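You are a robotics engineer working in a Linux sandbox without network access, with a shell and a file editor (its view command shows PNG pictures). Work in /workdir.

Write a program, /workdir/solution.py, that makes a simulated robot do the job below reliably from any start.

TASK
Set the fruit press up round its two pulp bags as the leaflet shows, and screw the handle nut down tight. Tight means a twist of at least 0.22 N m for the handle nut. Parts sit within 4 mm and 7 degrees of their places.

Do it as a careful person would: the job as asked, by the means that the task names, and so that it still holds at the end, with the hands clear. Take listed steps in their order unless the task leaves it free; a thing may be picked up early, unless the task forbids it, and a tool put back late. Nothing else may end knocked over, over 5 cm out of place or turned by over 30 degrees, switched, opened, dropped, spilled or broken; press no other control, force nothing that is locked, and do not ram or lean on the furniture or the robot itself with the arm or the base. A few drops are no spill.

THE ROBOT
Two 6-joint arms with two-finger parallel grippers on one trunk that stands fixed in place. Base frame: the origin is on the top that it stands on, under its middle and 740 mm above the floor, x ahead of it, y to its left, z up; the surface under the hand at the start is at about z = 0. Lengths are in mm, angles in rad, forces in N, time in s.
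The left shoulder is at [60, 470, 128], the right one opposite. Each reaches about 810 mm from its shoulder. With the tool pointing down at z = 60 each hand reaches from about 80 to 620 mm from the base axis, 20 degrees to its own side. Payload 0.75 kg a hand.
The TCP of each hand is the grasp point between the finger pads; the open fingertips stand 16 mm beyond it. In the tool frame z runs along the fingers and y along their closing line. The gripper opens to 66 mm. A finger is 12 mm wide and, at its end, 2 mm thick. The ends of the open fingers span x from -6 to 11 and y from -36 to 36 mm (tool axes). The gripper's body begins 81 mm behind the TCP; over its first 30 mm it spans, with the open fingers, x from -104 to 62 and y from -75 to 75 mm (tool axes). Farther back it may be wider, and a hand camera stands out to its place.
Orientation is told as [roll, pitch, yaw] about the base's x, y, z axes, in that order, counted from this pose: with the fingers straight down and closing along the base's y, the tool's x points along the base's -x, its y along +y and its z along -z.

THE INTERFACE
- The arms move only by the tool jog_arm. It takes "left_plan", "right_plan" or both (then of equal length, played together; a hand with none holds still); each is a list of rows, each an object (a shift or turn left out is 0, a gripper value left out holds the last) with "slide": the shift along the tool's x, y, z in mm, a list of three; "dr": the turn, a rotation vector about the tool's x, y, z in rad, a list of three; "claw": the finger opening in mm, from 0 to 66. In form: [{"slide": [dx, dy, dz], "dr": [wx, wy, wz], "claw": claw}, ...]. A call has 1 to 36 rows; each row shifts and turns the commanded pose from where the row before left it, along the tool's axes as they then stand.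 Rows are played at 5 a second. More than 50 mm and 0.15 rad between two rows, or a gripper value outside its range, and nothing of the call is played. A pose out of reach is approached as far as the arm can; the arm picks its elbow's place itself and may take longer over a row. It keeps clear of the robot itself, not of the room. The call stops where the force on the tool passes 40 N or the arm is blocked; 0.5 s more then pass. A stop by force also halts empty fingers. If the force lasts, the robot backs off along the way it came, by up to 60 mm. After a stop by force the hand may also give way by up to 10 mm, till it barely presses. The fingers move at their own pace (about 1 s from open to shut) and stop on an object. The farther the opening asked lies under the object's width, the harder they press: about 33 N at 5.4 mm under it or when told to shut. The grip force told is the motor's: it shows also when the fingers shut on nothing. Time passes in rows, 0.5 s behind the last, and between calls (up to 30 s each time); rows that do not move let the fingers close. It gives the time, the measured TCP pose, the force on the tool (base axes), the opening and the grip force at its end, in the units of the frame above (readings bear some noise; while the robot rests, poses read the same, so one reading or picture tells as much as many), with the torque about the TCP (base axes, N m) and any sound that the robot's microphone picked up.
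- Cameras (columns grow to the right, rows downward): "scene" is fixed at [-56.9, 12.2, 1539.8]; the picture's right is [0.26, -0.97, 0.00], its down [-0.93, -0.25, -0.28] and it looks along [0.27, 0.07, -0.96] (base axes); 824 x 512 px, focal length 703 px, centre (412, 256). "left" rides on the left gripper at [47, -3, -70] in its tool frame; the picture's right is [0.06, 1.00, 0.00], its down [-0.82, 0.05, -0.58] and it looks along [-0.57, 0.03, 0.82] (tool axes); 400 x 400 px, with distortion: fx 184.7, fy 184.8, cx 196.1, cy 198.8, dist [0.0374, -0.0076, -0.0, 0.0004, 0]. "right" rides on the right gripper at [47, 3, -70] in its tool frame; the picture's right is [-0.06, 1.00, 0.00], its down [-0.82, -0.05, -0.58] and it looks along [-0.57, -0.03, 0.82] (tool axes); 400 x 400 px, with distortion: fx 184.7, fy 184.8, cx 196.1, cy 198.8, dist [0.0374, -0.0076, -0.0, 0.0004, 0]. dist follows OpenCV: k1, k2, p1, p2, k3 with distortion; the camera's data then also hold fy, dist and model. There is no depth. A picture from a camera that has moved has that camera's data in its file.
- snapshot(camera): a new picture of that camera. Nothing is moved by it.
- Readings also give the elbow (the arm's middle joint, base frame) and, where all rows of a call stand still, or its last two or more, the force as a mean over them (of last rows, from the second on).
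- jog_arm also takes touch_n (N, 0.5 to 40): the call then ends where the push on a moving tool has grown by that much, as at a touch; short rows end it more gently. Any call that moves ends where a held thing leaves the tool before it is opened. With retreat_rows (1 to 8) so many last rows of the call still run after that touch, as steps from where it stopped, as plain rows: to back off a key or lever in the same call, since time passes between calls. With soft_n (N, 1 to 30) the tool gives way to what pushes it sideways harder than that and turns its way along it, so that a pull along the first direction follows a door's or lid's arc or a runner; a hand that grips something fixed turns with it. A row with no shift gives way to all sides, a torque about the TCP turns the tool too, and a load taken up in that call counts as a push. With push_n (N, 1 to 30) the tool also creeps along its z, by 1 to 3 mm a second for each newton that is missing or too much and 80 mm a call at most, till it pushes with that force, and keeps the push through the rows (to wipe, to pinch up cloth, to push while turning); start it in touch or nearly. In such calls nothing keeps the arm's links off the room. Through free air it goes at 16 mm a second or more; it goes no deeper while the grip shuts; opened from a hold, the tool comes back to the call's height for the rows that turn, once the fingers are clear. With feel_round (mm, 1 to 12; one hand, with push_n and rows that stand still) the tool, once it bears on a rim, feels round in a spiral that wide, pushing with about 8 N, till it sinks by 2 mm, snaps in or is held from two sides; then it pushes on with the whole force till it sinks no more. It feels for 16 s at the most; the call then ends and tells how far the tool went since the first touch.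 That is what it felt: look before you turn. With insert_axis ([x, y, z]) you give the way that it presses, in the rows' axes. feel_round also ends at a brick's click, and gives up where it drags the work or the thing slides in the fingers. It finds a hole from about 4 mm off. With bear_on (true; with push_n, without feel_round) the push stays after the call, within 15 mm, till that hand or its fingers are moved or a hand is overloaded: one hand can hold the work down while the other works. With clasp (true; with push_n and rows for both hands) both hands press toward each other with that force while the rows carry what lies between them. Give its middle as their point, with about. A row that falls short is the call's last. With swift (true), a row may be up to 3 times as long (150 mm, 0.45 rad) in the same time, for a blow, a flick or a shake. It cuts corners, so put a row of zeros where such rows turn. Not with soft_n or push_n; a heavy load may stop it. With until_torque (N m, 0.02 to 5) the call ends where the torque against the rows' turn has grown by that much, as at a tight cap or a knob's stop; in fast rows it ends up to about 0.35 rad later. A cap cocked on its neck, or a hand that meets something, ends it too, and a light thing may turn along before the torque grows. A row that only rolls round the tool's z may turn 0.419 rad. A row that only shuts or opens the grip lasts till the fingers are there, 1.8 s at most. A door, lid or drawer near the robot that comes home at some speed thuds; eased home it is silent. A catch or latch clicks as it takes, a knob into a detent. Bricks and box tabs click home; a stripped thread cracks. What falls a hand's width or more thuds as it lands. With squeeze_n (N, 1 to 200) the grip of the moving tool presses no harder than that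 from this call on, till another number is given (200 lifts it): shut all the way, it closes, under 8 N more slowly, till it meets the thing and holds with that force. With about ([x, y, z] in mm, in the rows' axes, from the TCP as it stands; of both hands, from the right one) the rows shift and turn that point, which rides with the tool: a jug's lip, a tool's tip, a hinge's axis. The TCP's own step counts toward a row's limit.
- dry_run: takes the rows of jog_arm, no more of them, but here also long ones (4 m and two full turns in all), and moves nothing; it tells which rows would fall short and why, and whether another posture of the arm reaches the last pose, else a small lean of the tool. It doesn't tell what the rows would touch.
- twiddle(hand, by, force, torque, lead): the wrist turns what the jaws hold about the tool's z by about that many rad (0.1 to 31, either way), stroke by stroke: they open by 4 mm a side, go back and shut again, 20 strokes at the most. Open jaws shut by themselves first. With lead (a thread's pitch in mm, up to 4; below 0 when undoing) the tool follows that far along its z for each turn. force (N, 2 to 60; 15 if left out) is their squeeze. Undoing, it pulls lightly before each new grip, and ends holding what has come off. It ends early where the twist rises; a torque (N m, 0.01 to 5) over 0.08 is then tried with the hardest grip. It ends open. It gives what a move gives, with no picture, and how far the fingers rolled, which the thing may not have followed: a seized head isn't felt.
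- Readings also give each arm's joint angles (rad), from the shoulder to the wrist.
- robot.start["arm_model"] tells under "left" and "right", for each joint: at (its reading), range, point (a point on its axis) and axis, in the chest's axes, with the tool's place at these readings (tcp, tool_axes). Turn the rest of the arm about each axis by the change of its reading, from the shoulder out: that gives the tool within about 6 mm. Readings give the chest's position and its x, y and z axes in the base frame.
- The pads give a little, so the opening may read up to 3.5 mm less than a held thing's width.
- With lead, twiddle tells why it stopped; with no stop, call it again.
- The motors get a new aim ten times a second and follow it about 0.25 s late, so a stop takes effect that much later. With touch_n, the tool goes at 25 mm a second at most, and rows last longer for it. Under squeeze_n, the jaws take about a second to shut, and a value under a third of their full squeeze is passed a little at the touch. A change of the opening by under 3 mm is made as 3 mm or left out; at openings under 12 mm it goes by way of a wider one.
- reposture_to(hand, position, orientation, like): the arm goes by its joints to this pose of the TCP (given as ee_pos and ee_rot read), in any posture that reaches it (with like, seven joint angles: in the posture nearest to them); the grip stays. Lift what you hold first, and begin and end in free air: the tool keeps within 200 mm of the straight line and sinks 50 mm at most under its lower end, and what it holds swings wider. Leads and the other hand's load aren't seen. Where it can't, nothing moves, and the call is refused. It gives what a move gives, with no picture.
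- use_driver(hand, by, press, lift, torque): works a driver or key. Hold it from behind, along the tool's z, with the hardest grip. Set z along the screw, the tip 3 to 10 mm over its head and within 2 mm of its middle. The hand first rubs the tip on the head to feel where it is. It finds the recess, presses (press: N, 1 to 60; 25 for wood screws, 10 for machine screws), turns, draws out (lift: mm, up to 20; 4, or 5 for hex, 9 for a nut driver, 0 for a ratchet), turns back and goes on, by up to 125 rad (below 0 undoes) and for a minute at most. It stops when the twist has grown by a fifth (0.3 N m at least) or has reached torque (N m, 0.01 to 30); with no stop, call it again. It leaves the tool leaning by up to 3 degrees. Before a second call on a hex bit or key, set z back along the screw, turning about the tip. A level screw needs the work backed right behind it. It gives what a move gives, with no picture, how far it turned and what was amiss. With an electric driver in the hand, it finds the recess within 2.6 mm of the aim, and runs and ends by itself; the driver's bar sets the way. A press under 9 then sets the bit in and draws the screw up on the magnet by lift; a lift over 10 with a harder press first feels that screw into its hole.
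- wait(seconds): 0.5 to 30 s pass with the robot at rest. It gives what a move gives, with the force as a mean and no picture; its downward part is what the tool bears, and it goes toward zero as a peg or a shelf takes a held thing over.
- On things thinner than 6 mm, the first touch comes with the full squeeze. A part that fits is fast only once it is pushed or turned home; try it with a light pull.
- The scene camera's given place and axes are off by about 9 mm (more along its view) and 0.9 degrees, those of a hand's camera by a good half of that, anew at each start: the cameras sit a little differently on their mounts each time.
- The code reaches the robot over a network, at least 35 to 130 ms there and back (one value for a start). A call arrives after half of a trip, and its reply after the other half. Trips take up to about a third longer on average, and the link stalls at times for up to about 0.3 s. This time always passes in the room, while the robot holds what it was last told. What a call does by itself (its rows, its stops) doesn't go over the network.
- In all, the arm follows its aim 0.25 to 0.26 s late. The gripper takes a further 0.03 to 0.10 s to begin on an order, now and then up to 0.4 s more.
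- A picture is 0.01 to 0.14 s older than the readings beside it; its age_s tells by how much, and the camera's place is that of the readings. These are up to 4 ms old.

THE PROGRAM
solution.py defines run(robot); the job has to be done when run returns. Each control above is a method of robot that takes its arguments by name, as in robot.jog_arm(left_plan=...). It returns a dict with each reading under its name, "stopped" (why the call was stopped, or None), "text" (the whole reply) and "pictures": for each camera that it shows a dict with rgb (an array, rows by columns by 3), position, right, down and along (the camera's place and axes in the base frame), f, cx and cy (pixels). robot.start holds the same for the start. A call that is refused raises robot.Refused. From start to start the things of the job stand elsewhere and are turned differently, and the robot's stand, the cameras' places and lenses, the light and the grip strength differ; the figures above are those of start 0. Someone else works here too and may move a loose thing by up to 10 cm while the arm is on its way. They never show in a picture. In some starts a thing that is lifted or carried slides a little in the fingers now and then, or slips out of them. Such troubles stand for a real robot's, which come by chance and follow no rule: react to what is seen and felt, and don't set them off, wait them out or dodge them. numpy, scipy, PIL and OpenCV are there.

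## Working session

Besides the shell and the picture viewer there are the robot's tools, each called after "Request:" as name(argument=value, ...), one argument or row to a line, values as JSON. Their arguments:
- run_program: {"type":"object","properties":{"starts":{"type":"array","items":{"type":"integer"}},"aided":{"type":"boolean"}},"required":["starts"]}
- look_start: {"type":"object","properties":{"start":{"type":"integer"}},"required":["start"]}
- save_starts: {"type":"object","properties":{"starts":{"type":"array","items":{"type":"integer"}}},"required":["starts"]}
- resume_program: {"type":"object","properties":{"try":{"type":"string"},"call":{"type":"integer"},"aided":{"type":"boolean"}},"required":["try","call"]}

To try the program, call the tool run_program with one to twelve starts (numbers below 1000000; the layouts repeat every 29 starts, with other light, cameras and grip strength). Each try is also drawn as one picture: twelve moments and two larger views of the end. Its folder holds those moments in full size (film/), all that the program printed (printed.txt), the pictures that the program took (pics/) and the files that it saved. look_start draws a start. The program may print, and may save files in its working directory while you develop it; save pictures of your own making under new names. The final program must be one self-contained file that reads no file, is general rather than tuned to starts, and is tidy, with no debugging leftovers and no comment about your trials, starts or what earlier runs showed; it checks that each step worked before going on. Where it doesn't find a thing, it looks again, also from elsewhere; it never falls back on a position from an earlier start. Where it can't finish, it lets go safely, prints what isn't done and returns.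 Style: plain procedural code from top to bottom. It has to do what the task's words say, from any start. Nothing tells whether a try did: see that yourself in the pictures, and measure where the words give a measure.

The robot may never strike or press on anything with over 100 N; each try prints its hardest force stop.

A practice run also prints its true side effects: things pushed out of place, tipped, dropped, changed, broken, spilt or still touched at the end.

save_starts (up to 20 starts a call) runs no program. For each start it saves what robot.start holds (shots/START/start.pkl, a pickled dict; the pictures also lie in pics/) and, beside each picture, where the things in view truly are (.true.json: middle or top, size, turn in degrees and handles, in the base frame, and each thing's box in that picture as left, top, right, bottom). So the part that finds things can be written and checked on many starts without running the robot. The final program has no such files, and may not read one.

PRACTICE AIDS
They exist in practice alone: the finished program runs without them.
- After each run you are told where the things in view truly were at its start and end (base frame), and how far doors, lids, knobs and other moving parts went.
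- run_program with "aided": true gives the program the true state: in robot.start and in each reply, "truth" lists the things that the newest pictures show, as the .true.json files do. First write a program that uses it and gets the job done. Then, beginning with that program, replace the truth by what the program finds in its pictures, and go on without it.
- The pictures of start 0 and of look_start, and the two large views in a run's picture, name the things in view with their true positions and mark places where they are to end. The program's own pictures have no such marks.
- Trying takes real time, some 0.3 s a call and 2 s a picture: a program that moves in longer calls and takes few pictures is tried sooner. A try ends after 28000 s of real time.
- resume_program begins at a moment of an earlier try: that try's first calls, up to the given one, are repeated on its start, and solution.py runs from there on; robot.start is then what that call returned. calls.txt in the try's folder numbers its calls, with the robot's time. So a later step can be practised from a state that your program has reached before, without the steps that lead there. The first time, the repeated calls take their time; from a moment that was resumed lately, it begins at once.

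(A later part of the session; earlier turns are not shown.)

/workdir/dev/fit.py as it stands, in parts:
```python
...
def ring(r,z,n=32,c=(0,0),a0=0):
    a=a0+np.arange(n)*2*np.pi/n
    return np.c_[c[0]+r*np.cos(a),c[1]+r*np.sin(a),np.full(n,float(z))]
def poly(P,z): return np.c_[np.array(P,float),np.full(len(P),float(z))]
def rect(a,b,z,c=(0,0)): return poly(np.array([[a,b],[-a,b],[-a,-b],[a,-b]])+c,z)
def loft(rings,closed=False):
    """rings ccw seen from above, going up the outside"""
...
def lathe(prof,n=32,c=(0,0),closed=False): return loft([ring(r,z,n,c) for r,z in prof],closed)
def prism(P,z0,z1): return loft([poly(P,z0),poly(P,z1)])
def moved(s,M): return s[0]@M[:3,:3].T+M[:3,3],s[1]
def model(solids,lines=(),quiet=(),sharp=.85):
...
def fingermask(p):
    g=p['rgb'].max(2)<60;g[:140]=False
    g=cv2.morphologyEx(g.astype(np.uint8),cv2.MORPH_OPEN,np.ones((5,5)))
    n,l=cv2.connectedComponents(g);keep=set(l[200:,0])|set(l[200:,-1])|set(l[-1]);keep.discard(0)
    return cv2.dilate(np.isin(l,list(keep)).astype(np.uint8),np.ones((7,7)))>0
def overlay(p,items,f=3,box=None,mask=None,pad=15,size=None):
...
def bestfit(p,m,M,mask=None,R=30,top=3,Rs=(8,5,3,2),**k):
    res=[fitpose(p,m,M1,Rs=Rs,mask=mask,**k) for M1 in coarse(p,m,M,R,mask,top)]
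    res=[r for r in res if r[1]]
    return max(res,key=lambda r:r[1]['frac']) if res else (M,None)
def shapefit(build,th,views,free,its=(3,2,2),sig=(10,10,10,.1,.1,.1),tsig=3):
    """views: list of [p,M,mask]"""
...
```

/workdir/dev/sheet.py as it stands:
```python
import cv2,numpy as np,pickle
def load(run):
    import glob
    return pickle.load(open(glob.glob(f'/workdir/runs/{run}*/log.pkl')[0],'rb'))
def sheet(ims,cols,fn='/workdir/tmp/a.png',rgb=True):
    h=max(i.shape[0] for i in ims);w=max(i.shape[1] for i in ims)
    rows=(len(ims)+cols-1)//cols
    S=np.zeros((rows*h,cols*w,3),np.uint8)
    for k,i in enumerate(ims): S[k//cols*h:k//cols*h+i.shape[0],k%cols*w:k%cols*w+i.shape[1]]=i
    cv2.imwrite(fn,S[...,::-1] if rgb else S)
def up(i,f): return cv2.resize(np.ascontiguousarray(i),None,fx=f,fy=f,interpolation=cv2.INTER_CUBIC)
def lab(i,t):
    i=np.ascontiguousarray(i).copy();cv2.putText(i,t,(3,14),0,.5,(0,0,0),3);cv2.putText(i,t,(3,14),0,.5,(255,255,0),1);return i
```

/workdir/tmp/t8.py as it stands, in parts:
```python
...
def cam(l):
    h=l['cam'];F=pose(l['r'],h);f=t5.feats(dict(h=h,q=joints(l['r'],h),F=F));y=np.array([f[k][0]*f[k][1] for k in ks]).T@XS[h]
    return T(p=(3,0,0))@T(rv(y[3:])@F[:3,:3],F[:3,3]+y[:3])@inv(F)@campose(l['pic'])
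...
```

View /workdir/tmp/a.png

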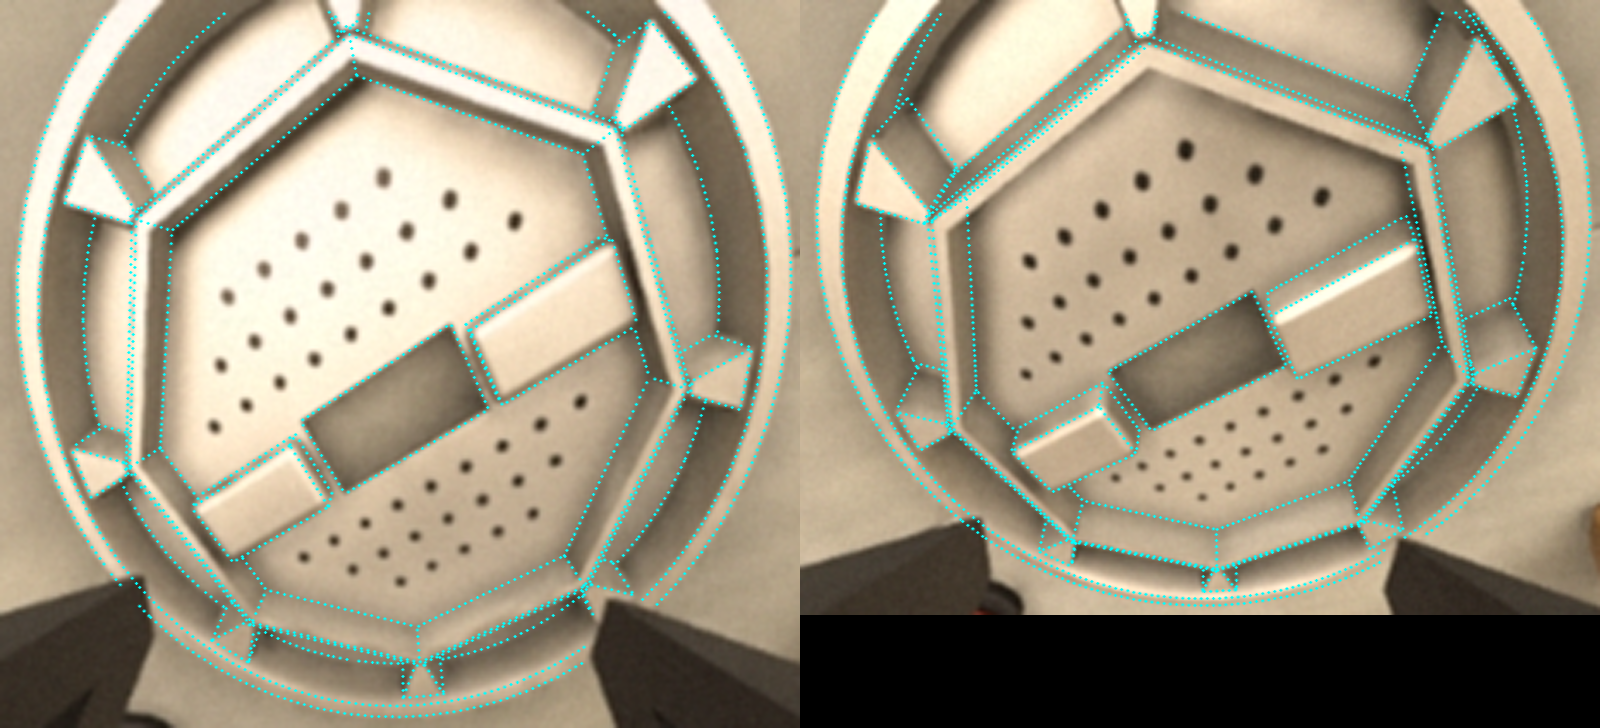

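```bash
cd /workdir; cat > tmp/t10.py <<'EOF'
import sys;sys.path.insert(0,'dev');sys.path.insert(0,'tmp')
from sheet import *;from fit import *
np.set_printoptions(precision=2,suppress=True,linewidth=200)
def floor(t):
    s=[lathe([(t['ro'],0),(t['ro'],t['h']),(t['ri'],t['h']),(t['rb'],6)],64)]
    k=1/np.cos(np.pi/8)
    s.append(loft([ring(r*k,z,8,a0=np.pi/8) for r,z in [(t['oob'],6),(t['oo'],t['oh']),(t['oi'],t['oh']),(t['ob'],6.01)]]))
    w=lambda v0,v1,z:poly([(t['w0'],-v0),(t['w1'],-v1),(t['w1'],v1),(t['w0'],v0)],z)
    for a in range(8): s.append(moved(loft([w(t['u0'],t['u1'],6),w(t['v0'],t['v1'],t['wh'])]),T(rz(np.pi/8+a*np.pi/4))))
    for g in (1,-1): s.append(loft([rect(t['rl'],t['rw'],z,(g*t['rc'],0)) for z in (6,t['rh'])]))
    ln=[rect(t['sx'],t['sy'],6.02)]
    return model(s,ln)
th=dict(ro=80,h=24,ri=76,rb=74,oo=58.5,oi=55.5,ob=55.5,oob=59,oh=17.5,w0=63.7,v0=1.3,w1=74.5,v1=5.9,u0=1.5,u1=6.1,wh=22,rl=15,rw=8.5,rc=38.5,rh=16.5,sx=20.5,sy=10.4)
V=pickle.load(open('tmp/floorV.pkl','rb'))
for v in V: v[1]=v[1]@T(p=(0,0,1.8))
th=shapefit(floor,th,V,list(th),its=(2,2,1.5,1.5,1.5,1.5,1.5,1.5),sig=[1e-3]*3+[1e-5]*3);m=floor(th)
sheet([overlay(v[0],[(m,v[1])],size=700,mask=v[2],pad=4) for v in (V[1],V[2])],2)
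EOF
python3 tmp/t10.py | tail -2
```

```text
frac,rms [0.9  0.34] {'ro': 80.11, 'h': 23.86, 'ri': 76.04, 'rb': 73.55, 'oo': 57.95, 'oi': 55.35, 'ob': 55.32, 'oob': 59.46, 'oh': 21.75, 'w0': 63.69, 'v0': 1.44, 'w1': 74.42, 'v1': 5.84, 'u0': 3.07, 'u1': 7.31, 'wh': 21.78, 'rl': 15.19, 'rw': 8.58, 'rc': 38.67, 'rh': 16.49, 'sx': 20.58, 'sy': 10.41}
frac,rms [0.9  0.34] {'ro': 80.11, 'h': 23.86, 'ri': 76.04, 'rb': 73.55, 'oo': 57.95, 'oi': 55.34, 'ob': 55.33, 'oob': 59.46, 'oh': 21.76, 'w0': 63.68, 'v0': 1.44, 'w1': 74.42, 'v1': 5.83, 'u0': 3.07, 'u1': 7.35, 'wh': 21.74, 'rl': 15.2, 'rw': 8.59, 'rc': 38.68, 'rh': 16.51, 'sx': 20.57, 'sy': 10.41}
```

View /workdir/tmp/a.png

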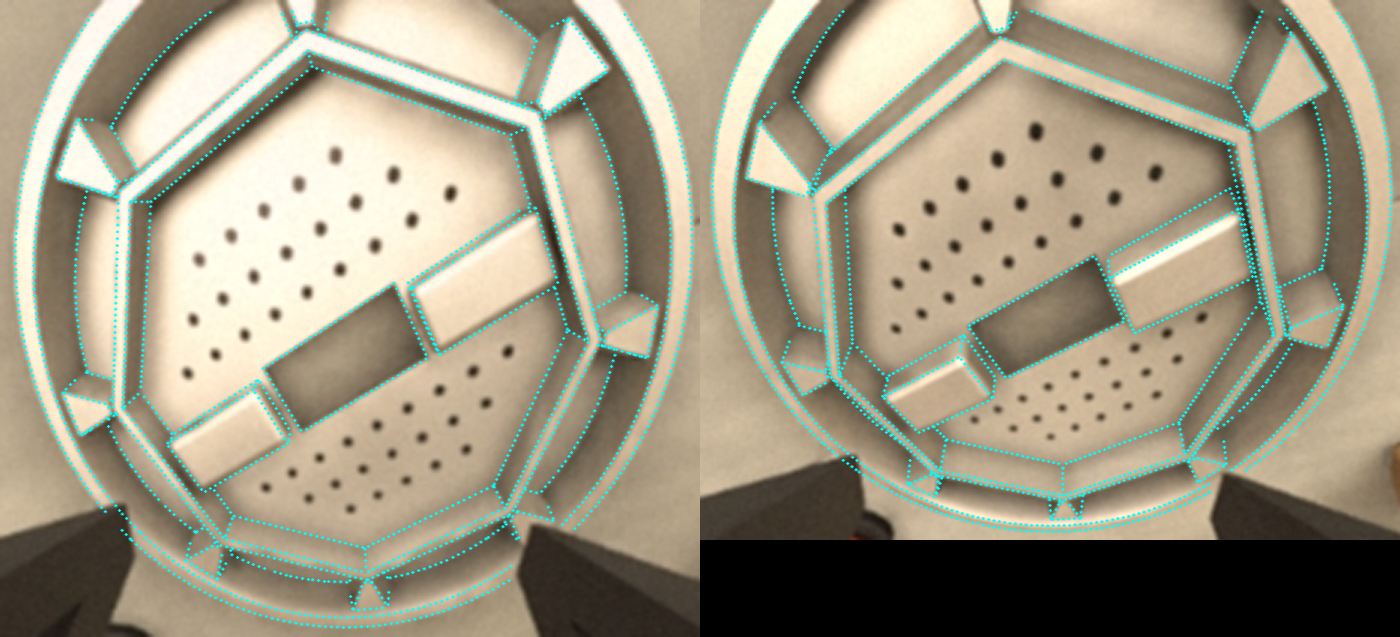

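```bash
cd /workdir
cat > tmp/t11.py <<'EOF'
import sys;sys.path.insert(0,'dev');sys.path.insert(0,'tmp')
from t8 import *
def seg(R,x0,hw,z,n=7):
    a=np.linspace(-1,1,n)*np.arcsin(hw/R);return poly(np.r_[np.c_[R*np.cos(a),R*np.sin(a)],[[x0,hw],[x0,-hw]]]-[66.5,0],z)
def stave(t): return model([loft([seg(R,t['x0'],t['hw'],z) for R,z in [(t['R'],0),(t['R'],t['z1']),(t['R2'],t['z2']),(t['R2'],t['z3']),(t['R3'],120)]])])
def hoop(t): return model([lathe([(t['ro'],0),(t['ro'],t['h']),(t['ri'],t['h']),(t['rb'],0)],48,closed=True)]+[loft([rect((t['e']-72)/2,t['w'],z,(g*(t['e']+72)/2,0)) for z in (t['e0'],t['e1'])]) for g in (1,-1)])
def cap(R,x0,z,n=17):
    a=np.linspace(-1,1,n)*np.arccos(x0/R);return poly(np.c_[R*np.cos(a),R*np.sin(a)],z)
def bag(t): return model([loft([cap(R,x,z)-[31,0,0] for R,x,z in [(t['R0'],t['xb'],0),(t['R'],t['x0'],t['z0']),(t['R1'],t['x1'],t['z1']),(t['R2'],t['x2'],t['z2'])]])],sharp=-2)
def board(t):
    a=np.linspace(-1,1,25)*np.arccos(t['x0']/t['R']);P=np.r_[np.c_[t['R']*np.cos(a),t['R']*np.sin(a)],[[t['x0'],t['ny']],[t['nx'],t['ny']],[t['nx'],-t['ny']],[t['x0'],-t['ny']]]]-[29.5,0]
    return model([prism(P,0,t['h'])]+[lathe([(t['pr'],t['h']),(t['pr'],t['pz']),(t['pt'],t['ph'])],16,(t['px']-29.5,g*t['py'])) for g in (1,-1)])
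def block(t): return model([loft([rect(t['a'],t['b'],z) for z in (0,t['h'])])],[ring(t['r'],t['h']+.01,24,(g*t['d'],0)) for g in (1,-1)])
def plate(t): return model([loft([rect(t['a'],t['b'],z) for z in (0,t['h'])])],[ring(t['r'],t['h']+.01,24)])
def washer(t): return model([lathe([(t['R'],0),(t['R'],t['h']),(t['r'],t['h']),(t['r'],0)],32,closed=True)])
def nut(t):
    a=np.linspace(.15,np.pi-.15,8)
    return model([lathe([(t['R'],0),(t['R'],t['h']),(t['r'],t['h']),(t['r'],0)],32,closed=True)]+[rod((g*15,0,t['z']),(g*t['L'],0,t['z']),t['q']) for g in (1,-1)]+[lathe(list(zip(t['b']*np.sin(a),t['z']-t['b']*np.cos(a))),16,(g*t['L'],0)) for g in (1,-1)],sharp=.6)
P=dict(stave=(stave,dict(x0=60,hw=21,R=73,z1=98,R2=69,z2=100,z3=112,R3=66),(387,592),-128-90,['x0']),
hoop=(hoop,dict(ro=73,h=18,ri=69,rb=69.5,e=94,w=4,e0=1,e1=17),(245,547),117,['ro','h']),
bag=(bag,dict(R0=50,xb=12,R=52,x0=10.5,z0=5,R1=52,x1=10.5,z1=86,R2=47,x2=13,z2=92),(518,-217),-172,[]),
board=(board,dict(R=58.5,x0=.5,nx=9,ny=10,h=16,pr=5,pz=36,pt=3,ph=40,px=26,py=26),(248,-102),129,['R']),
block=(block,dict(a=41,b=12,h=34,r=6.5,d=26),(334,-260),0,['a']),
plate=(plate,dict(a=50,b=20,h=24,r=9),(89,-114),0,[]),
washer=(washer,dict(R=20,h=12,r=9),(337,-75),0,[]),
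nut=(nut,dict(R=17,h=40,r=8.5,z=22,L=55,q=4.5,b=8),(338,-394),0,[]))
if __name__=='__main__':
  LL=load('005')+load('006');ims=[];OUT={}
  for nm,(f,th,xy,yaw,fixed) in P.items():
    L=[l for l in LL if l['tag']==nm];m=f(th)
    def tryy(l,y): p=l['pic'];return bestfit(p,m,inv(cam(l))@T(rz(np.radians(y)),(*xy,0)),mask=fingermask(p),R=25,sig=(4,4,4,.005,.005,.1),top=2)
    ys=yaw+np.arange(0,360,90 if nm in('stave','bag','board','hoop') else 12)
    y=max(ys,key=lambda y:sum((tryy(l,y)[1] or {'frac':0})['frac'] for l in L[::2]))
    V=[[l['pic'],tryy(l,y)[0],fingermask(l['pic'])] for l in L]
    for v,l in zip(V,L): E=cam(l)@v[1];v[1]=inv(cam(l))@T(rz(np.arctan2(E[1,0],E[0,0])),E[:3,3])
    print(nm,y);import io,contextlib
    for it in range(2):
      with contextlib.redirect_stdout(io.StringIO()) as so: th=shapefit(f,th,V,[k for k in th if k not in fixed],its=(5,4,3,3,2,2),sig=(2,2,1 if fixed else .01,.002,.002,.05))
    print(so.getvalue().splitlines()[-1]);m=f(th)
    print([((cam(l)@v[1])[:3,3].round(1).tolist()) for l,v in zip(L,V)])
    ims+=[overlay(v[0],[(m,v[1])],size=380,mask=v[2],pad=8) for v in (V[0],V[-1])+((V[len(V)//2],V[-3]) if len(V)>4 else ())]
  sheet(ims,5)
EOF
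python3 tmp/t11.py
```

```text
stave -38
frac,rms [0.95 0.25] {'hw': 21.05, 'R': 73.11, 'z1': 93.56, 'R2': 69.18, 'z2': 94.14, 'z3': 111.76, 'R3': 65.98}
[[383.3, 592.7, 5.9], [381.8, 592.4, 3.8], [385.4, 594.3, 2.2], [383.3, 596.0, 3.4], [381.6, 596.4, 2.9], [382.2, 594.3, 3.6], [381.9, 594.2, 3.2], [381.9, 592.1, 3.4], [382.5, 590.1, 3.3], [383.5, 591.3, 4.0], [385.2, 590.4, 4.6], [385.1, 592.7, 5.5]]
hoop 117
frac,rms [0.83 0.45] {'ri': 72.18, 'rb': 71.5, 'e': 96.02, 'w': 5.68, 'e0': -2.13, 'e1': 14.94}
[[243.1, 548.1, 2.5], [242.5, 548.4, 4.6], [242.1, 548.2, 4.3]]
bag -82
frac,rms [0.96 0.38] {'R0': 49.79, 'xb': 11.49, 'R': 52.49, 'x0': 11.25, 'z0': 7.19, 'R1': 51.33, 'x1': 11.04, 'z1': 87.79, 'R2': 47.58, 'x2': 12.17, 'z2': 91.73}
[[516.0, -217.3, 2.3], [515.3, -219.0, 2.0], [514.5, -219.0, 1.6], [513.3, -217.8, 0.8], [514.2, -216.8, 1.8], [514.3, -215.4, 0.2], [512.5, -214.0, 1.6], [513.9, -215.0, 2.0]]
board 219
frac,rms [0.82 0.26] {'x0': 0.84, 'nx': 9.63, 'ny': 9.78, 'h': 15.36, 'pr': 4.97, 'pz': 35.42, 'pt': 2.96, 'ph': 39.79, 'px': 23.87, 'py': 26.24}
[[246.6, -102.0, 3.5], [245.5, -104.6, 2.4]]
block 228
frac,rms [1.   0.25] {'b': 11.91, 'h': 33.9, 'r': 6.02, 'd': 24.03}
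[[331.9, -249.1, 3.9], [330.1, -250.4, 2.0]]
plate 300
frac,rms [0.99 0.27] {'a': 51.1, 'b': 19.64, 'h': 22.45, 'r': 9.13}
[[92.4, -103.7, 5.0], [93.0, -107.3, 1.6]]
washer 264
frac,rms [0.92 0.42] {'R': 20.2, 'h': 11.14, 'r': 8.84}
[[350.2, -66.3, 7.4], [348.0, -69.1, 3.9]]
nut 300
frac,rms [0.78 0.44] {'R': 17.92, 'h': 34.96, 'r': 8.53, 'z': 16.42, 'L': 57.08, 'q': 4.93, 'b': 9.43}
[[336.1, -386.7, 3.2], [335.4, -385.7, -0.7]]
```

View /workdir/tmp/a.png

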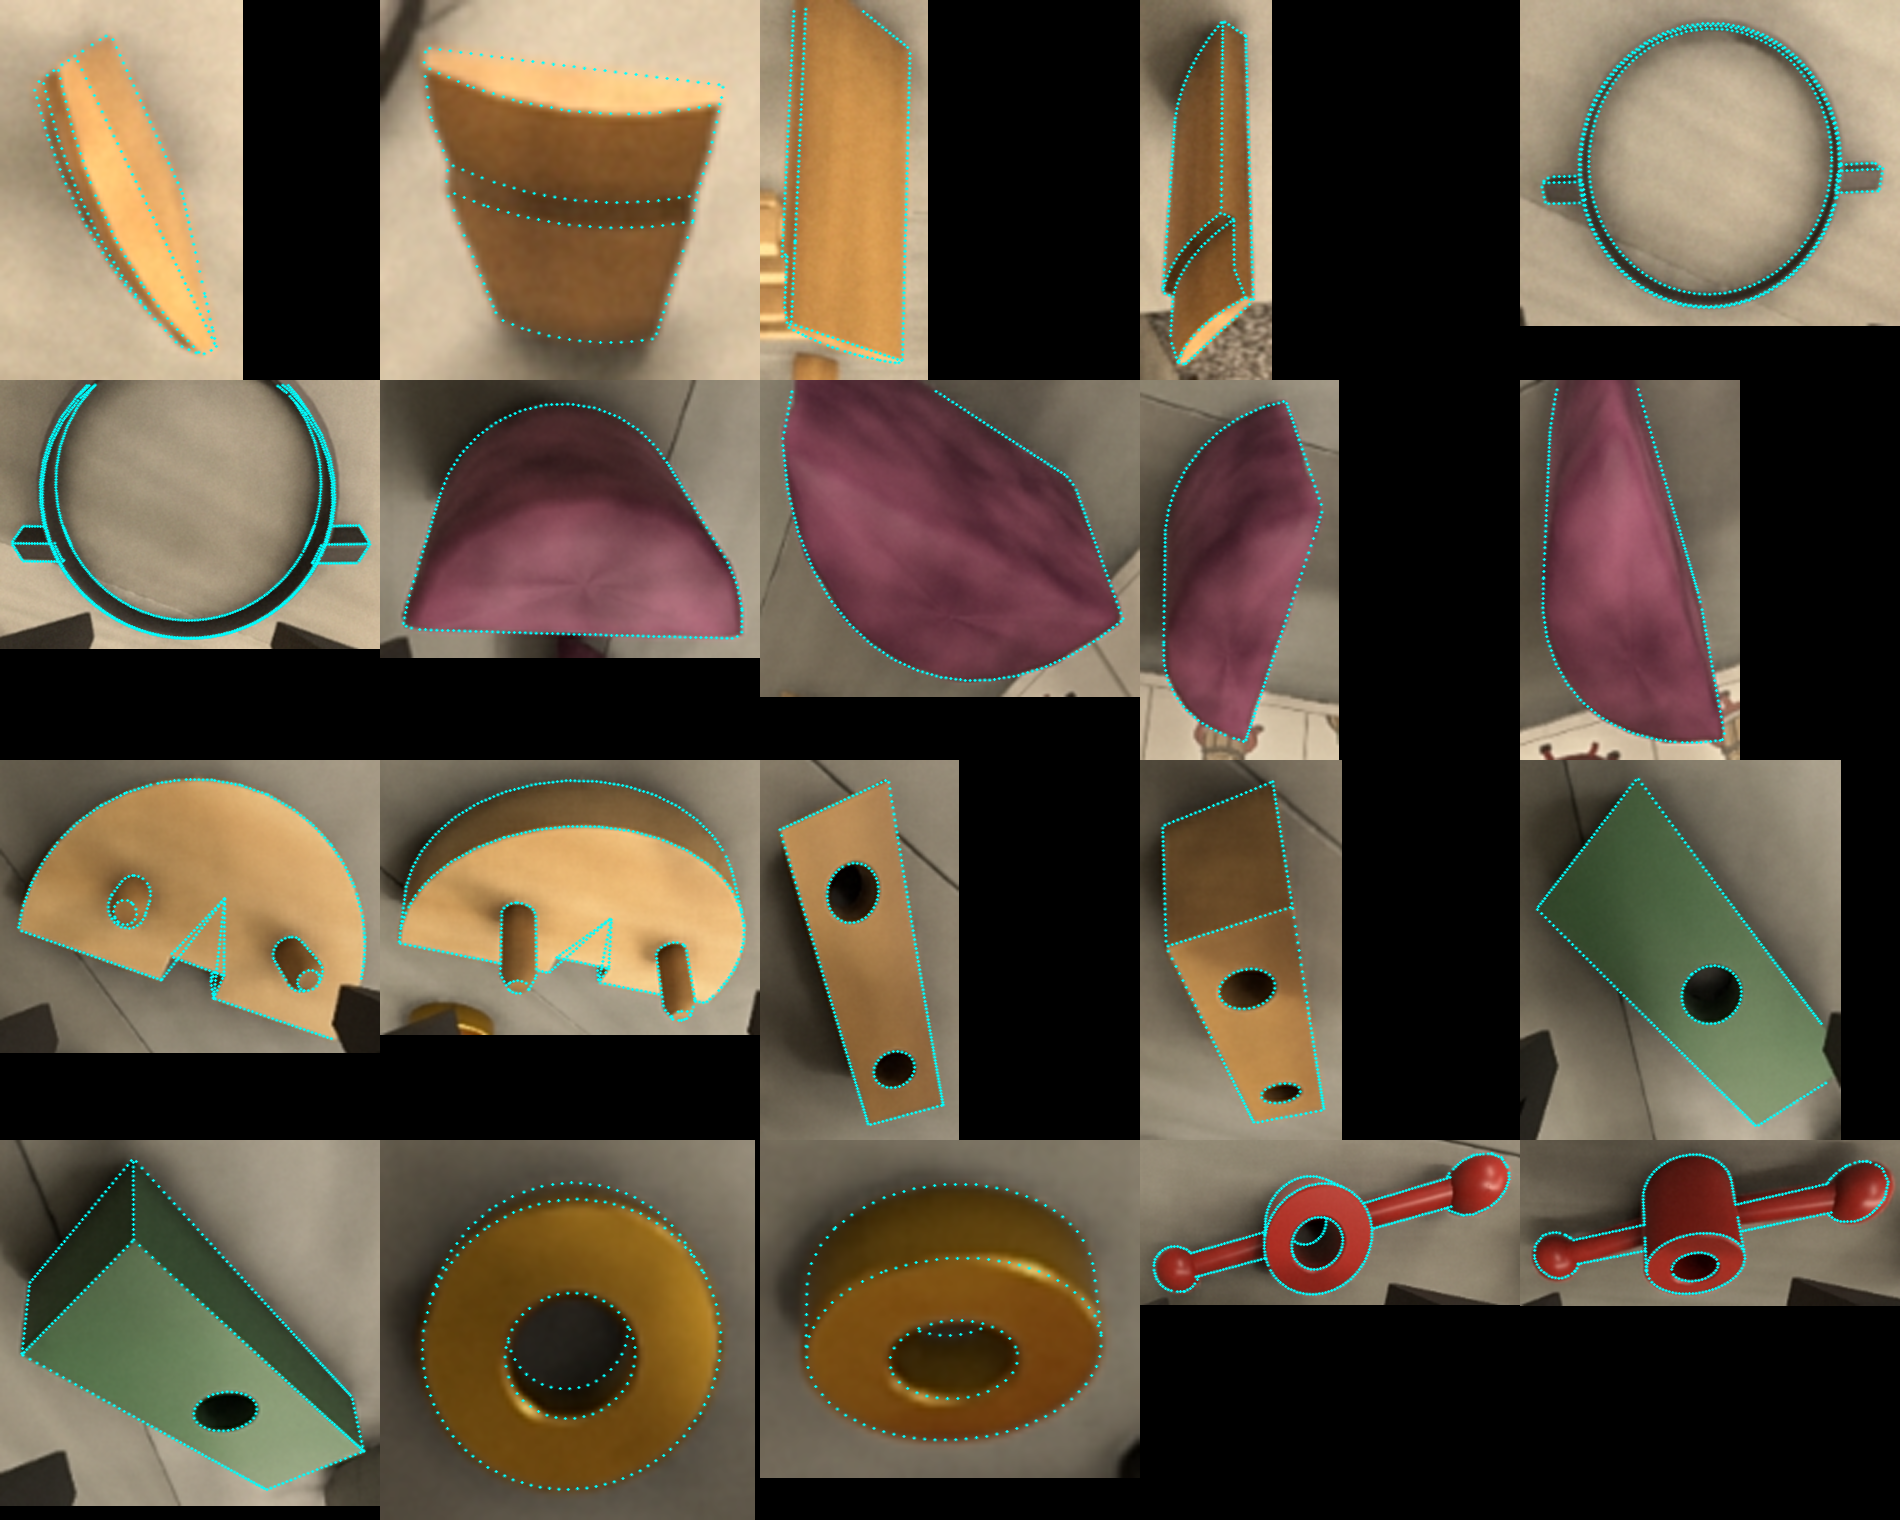

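```bash
cd /workdir && ls -la . dev tmp runs && cat dev/kin.py dev/mv.py
```

```text
.:
total 40
drwxr-xr-x  8 agent agent 4096 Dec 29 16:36 .
drwxr-xr-x 22 root  root  4096 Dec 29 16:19 ..
drwxr-xr-x  3 agent agent 4096 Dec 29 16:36 dev
drwxr-xr-x  2 agent agent 4096 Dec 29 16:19 pics
drwxr-xr-x  8 agent agent 4096 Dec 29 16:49 runs
drwxr-xr-x 31 agent agent 4096 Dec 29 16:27 shots
-rw-r--r--  1 agent agent  678 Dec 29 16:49 solution.py
drwxr-xr-x  3 agent agent 4096 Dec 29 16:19 start0
drwxr-xr-x  2 agent agent 4096 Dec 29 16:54 tmp

dev:
total 36
drwxr-xr-x 3 agent agent  4096 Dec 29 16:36 .
drwxr-xr-x 8 agent agent  4096 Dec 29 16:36 ..
drwxr-xr-x 2 agent agent  4096 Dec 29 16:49 __pycache__
-rw-r--r-- 1 agent agent 10174 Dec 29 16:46 fit.py
-rw-r--r-- 1 agent agent  2285 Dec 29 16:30 kin.py
-rw-r--r-- 1 agent agent  2367 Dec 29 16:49 mv.py
-rw-r--r-- 1 agent agent   723 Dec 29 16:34 sheet.py

runs:
total 32
drwxr-xr-x 8 agent agent 4096 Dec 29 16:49 .
drwxr-xr-x 8 agent agent 4096 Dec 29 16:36 ..
drwxr-xr-x 3 agent agent 4096 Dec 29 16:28 003_start10
drwxr-xr-x 4 agent agent 4096 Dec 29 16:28 004_start10
drwxr-xr-x 4 agent agent 4096 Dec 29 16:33 005_start13
drwxr-xr-x 4 agent agent 4096 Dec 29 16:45 006_start13
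drwxr-xr-x 4 agent agent 4096 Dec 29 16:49 007_start13
drwxr-xr-x 4 agent agent 4096 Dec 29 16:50 008_start13

tmp:
total 32212
drwxr-xr-x 2 agent agent    4096 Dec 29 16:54 .
drwxr-xr-x 8 agent agent    4096 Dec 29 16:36 ..
-rw-r--r-- 1 agent agent 2139514 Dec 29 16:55 a.png
-rw-r--r-- 1 agent agent 2601303 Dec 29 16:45 b.png
-rw-r--r-- 1 agent agent    9962 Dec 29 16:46 base0.pkl
-rw-r--r-- 1 agent agent   10555 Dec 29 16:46 base1.pkl
-rw-r--r-- 1 agent agent  173316 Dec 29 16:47 base2.pkl
-rw-r--r-- 1 agent agent 7047804 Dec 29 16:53 floorV.pkl
-rw-r--r-- 1 agent agent 4337728 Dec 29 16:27 m0.png
-rw-r--r-- 1 agent agent 4399943 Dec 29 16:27 m1.png
-rw-r--r-- 1 agent agent 4320864 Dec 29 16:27 m2.png
-rw-r--r-- 1 agent agent 4405356 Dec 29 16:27 m3.png
-rw-r--r-- 1 agent agent 3454230 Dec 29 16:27 m4.png
-rw-r--r-- 1 agent agent     604 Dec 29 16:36 t1.py
-rw-r--r-- 1 agent agent    1192 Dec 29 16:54 t10.py
-rw-r--r-- 1 agent agent    3666 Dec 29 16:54 t11.py
-rw-r--r-- 1 agent agent    1062 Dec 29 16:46 t2.py
-rw-r--r-- 1 agent agent    1223 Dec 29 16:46 t3.py
-rw-r--r-- 1 agent agent     791 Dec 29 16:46 t4.py
-rw-r--r-- 1 agent agent    2560 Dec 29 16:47 t5.py
-rw-r--r-- 1 agent agent     555 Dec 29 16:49 t6.py
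-rw-r--r-- 1 agent agent    4138 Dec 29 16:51 t7.py
-rw-r--r-- 1 agent agent    1884 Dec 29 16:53 t8.py
-rw-r--r-- 1 agent agent    1381 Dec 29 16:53 t9.py
import numpy as np
from scipy.spatial.transform import Rotation as Rot
R0=np.diag([-1.,1,-1])
SH={'left':np.array([60,470,128.]),'right':np.array([60,-470,128.])}
SG={'left':-1,'right':1}
LO=np.array([-3.054,-1.815,0.035,-3.054,-1.833,-3.054]);HI=np.array([3.054,1.222,3.107,3.054,2.199,3.054])
def rx(a): c,s=np.cos(a),np.sin(a); return np.array([[1,0,0],[0,c,-s],[0,s,c]])
def ry(a): c,s=np.cos(a),np.sin(a); return np.array([[c,0,s],[0,1,0],[-s,0,c]])
def rz(a): c,s=np.cos(a),np.sin(a); return np.array([[c,-s,0],[s,c,0],[0,0,1]])
def rv(v): return Rot.from_rotvec(v).as_matrix()
def lg(R): return Rot.from_matrix(R).as_rotvec()
def T(R=np.eye(3),p=(0,0,0)):
    M=np.eye(4);M[:3,:3]=R;M[:3,3]=p;return M
inv=np.linalg.inv
def pose(r,h): return T(Rot.from_euler('xyz',r[h+'_ee_rot']).as_matrix()@R0,r[h+'_ee_pos'])
def joints(r,h): return np.delete(np.array(r[h+'_joint angles']),2)
def fk_model(m,q):
    q7=np.insert(q,2,0); M=np.eye(4)
    for i in range(7):
        if i==2: continue
        a=np.array(m['axis'][i]);p=np.array(m['point'][i]);R=rv(a/np.linalg.norm(a)*(q7[i]-m['at'][i]))
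        M=M@T(R,p-R@p)
    return T(p=(0,0,128))@M@T(np.array(m['tool_axes']).T,m['tcp'])
TOOL=np.array([[0,0,1.],[0,1,0],[-1,0,0]])
def frames(h,q):
    s=SG[h]
    A=T(rz(s*q[0]),SH[h])@T(ry(q[1]))
    B=A@T(ry(q[2]-np.pi/2),(59.55,0,300))
    C=B@T(rx(s*q[3]),(300,0,0))@T(ry(q[4]))
    D=C@T(rx(s*q[5]))@T(TOOL,(199.8,0,0))
    return A,B,C,D
def fk(h,q): return frames(h,q)[3]
def ik(h,M,flip=False):
    s=SG[h];w=M[:3,3]-199.8*M[:3,2]-SH[h]
    az=np.arctan2(w[1],w[0]);r=np.hypot(w[0],w[1]);d=np.linalg.norm(w);L1=np.hypot(59.55,300);o=np.arctan2(59.55,300)
    c=(d*d-L1*L1-9e4)/(2*L1*300)
    if abs(c)>1: return None
    e=np.arccos(c); q3=e+o
    q2=np.arctan2(r,w[2])-np.arctan2(300*np.sin(e),L1+300*np.cos(e))-o
    W=(rz(az)@ry(q2+q3-np.pi/2)).T@M[:3,:3]@TOOL.T
    b=np.arccos(np.clip(W[0,0],-1,1));a=np.arctan2(W[1,0],-W[2,0]);g=np.arctan2(W[0,1],W[0,2])
    if flip: b=-b;a=a-np.pi*np.sign(a);g=g-np.pi*np.sign(g)
    return np.array([s*az,q2,q3,s*a,b,s*g])
def tool(az,tilt,p,flip=False):
    """tool leaning: points along azimuth az, tilt from straight down; camera on the underside unless flip"""
    return T(rz(az)@ry(-tilt)@R0@(rz(np.pi) if flip else np.eye(3)),p)
import sys,pickle,os
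from kin import *
np.set_printoptions(precision=3,suppress=True,linewidth=200)
CAM={'left':T(np.array([[0.06,1,0],[-0.82,0.05,-0.58],[-0.57,0.03,0.82]]).T,(47,-3,-70)),'right':T(np.array([[-0.06,1,0],[-0.82,-0.05,-0.58],[-0.57,-0.03,0.82]]).T,(47,3,-70))}
class Bot:
    def __init__(s,robot):
        s.robot=robot;s.r=robot.start;s.log=[];s.n=0
    def pose(s,h): return pose(s.r,h)
    def q(s,h): return joints(s.r,h)
    def rows(s,A,Ms,step=40,ang=0.13):
        out=[]
        for B in Ms:
            w=lg(A[:3,:3].T@B[:3,:3]);d=B[:3,3]-A[:3,3]
            n=int(max(np.linalg.norm(d)/step,np.linalg.norm(w)/ang))+1
            for k in range(n):
                R=A[:3,:3]@rv(w*k/n)
                out.append({'slide':(R.T@d/n).tolist(),'dr':(w/n).tolist()})
            A=B
        return out
    def play(s,h,rows,**kw):
        for i in range(0,len(rows),36):
            s.r=s.robot.jog_arm(**{h+'_plan':rows[i:i+36]},**kw)
            if s.r['stopped']: print('STOP',s.r['stopped']);break
        return s.r
    def go(s,h,*Ms,step=40,ang=.13,fix=1,**kw):
        s.play(h,s.rows(s.pose(h),Ms,step,ang),**kw)
        for i in range(fix):
            E=inv(s.pose(h))@Ms[-1]
            if s.r['stopped'] or (np.linalg.norm(E[:3,3])<2 and np.linalg.norm(lg(E[:3,:3]))<.01): break
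            s.play(h,s.rows(s.pose(h),Ms[-1:]))
    def goj(s,h,M,flip=False):
        q0=s.q(h);q1=ik(h,M)
        if q1 is not None: q1=min([q1,ik(h,M,True)],key=lambda q:abs(q-q0).sum()+100*((q<LO)|(q>HI)).any())
        if q1 is None or (q1<LO).any() or (q1>HI).any(): print('unreachable',M[:3,3],q1);return False
        n=int(abs(q1-q0).max()/.1)+1
        s.go(h,*[fk(h,q0+(q1-q0)*k/n) for k in range(1,n+1)],step=48,ang=.145)
        return True
    def claw(s,h,w,**kw): return s.play(h,[{'claw':w}],**kw)
    def snap(s,cam,tag='',still=True):
        if still and cam!='scene': s.play(cam,[{}])
        p=s.robot.snapshot(camera=cam)
        d=dict(tag=tag,cam=cam,pic=p['pictures'][cam],r={k:v for k,v in s.r.items() if k!='pictures'},truth=p.get('truth'))
        s.log.append(d);return d
    def save(s): pickle.dump(s.log,open('log.pkl','wb'))
def aim(h,P,az,tilt,dist,flip=False,lean=0.2):
    M=tool(az,tilt,(0,0,0),flip)
    v=CAM[h][:3,3]+dist*np.array([-np.sin(lean),0,np.cos(lean)])
    M[:3,3]=np.array(P)-M[:3,:3]@v
    return M
```

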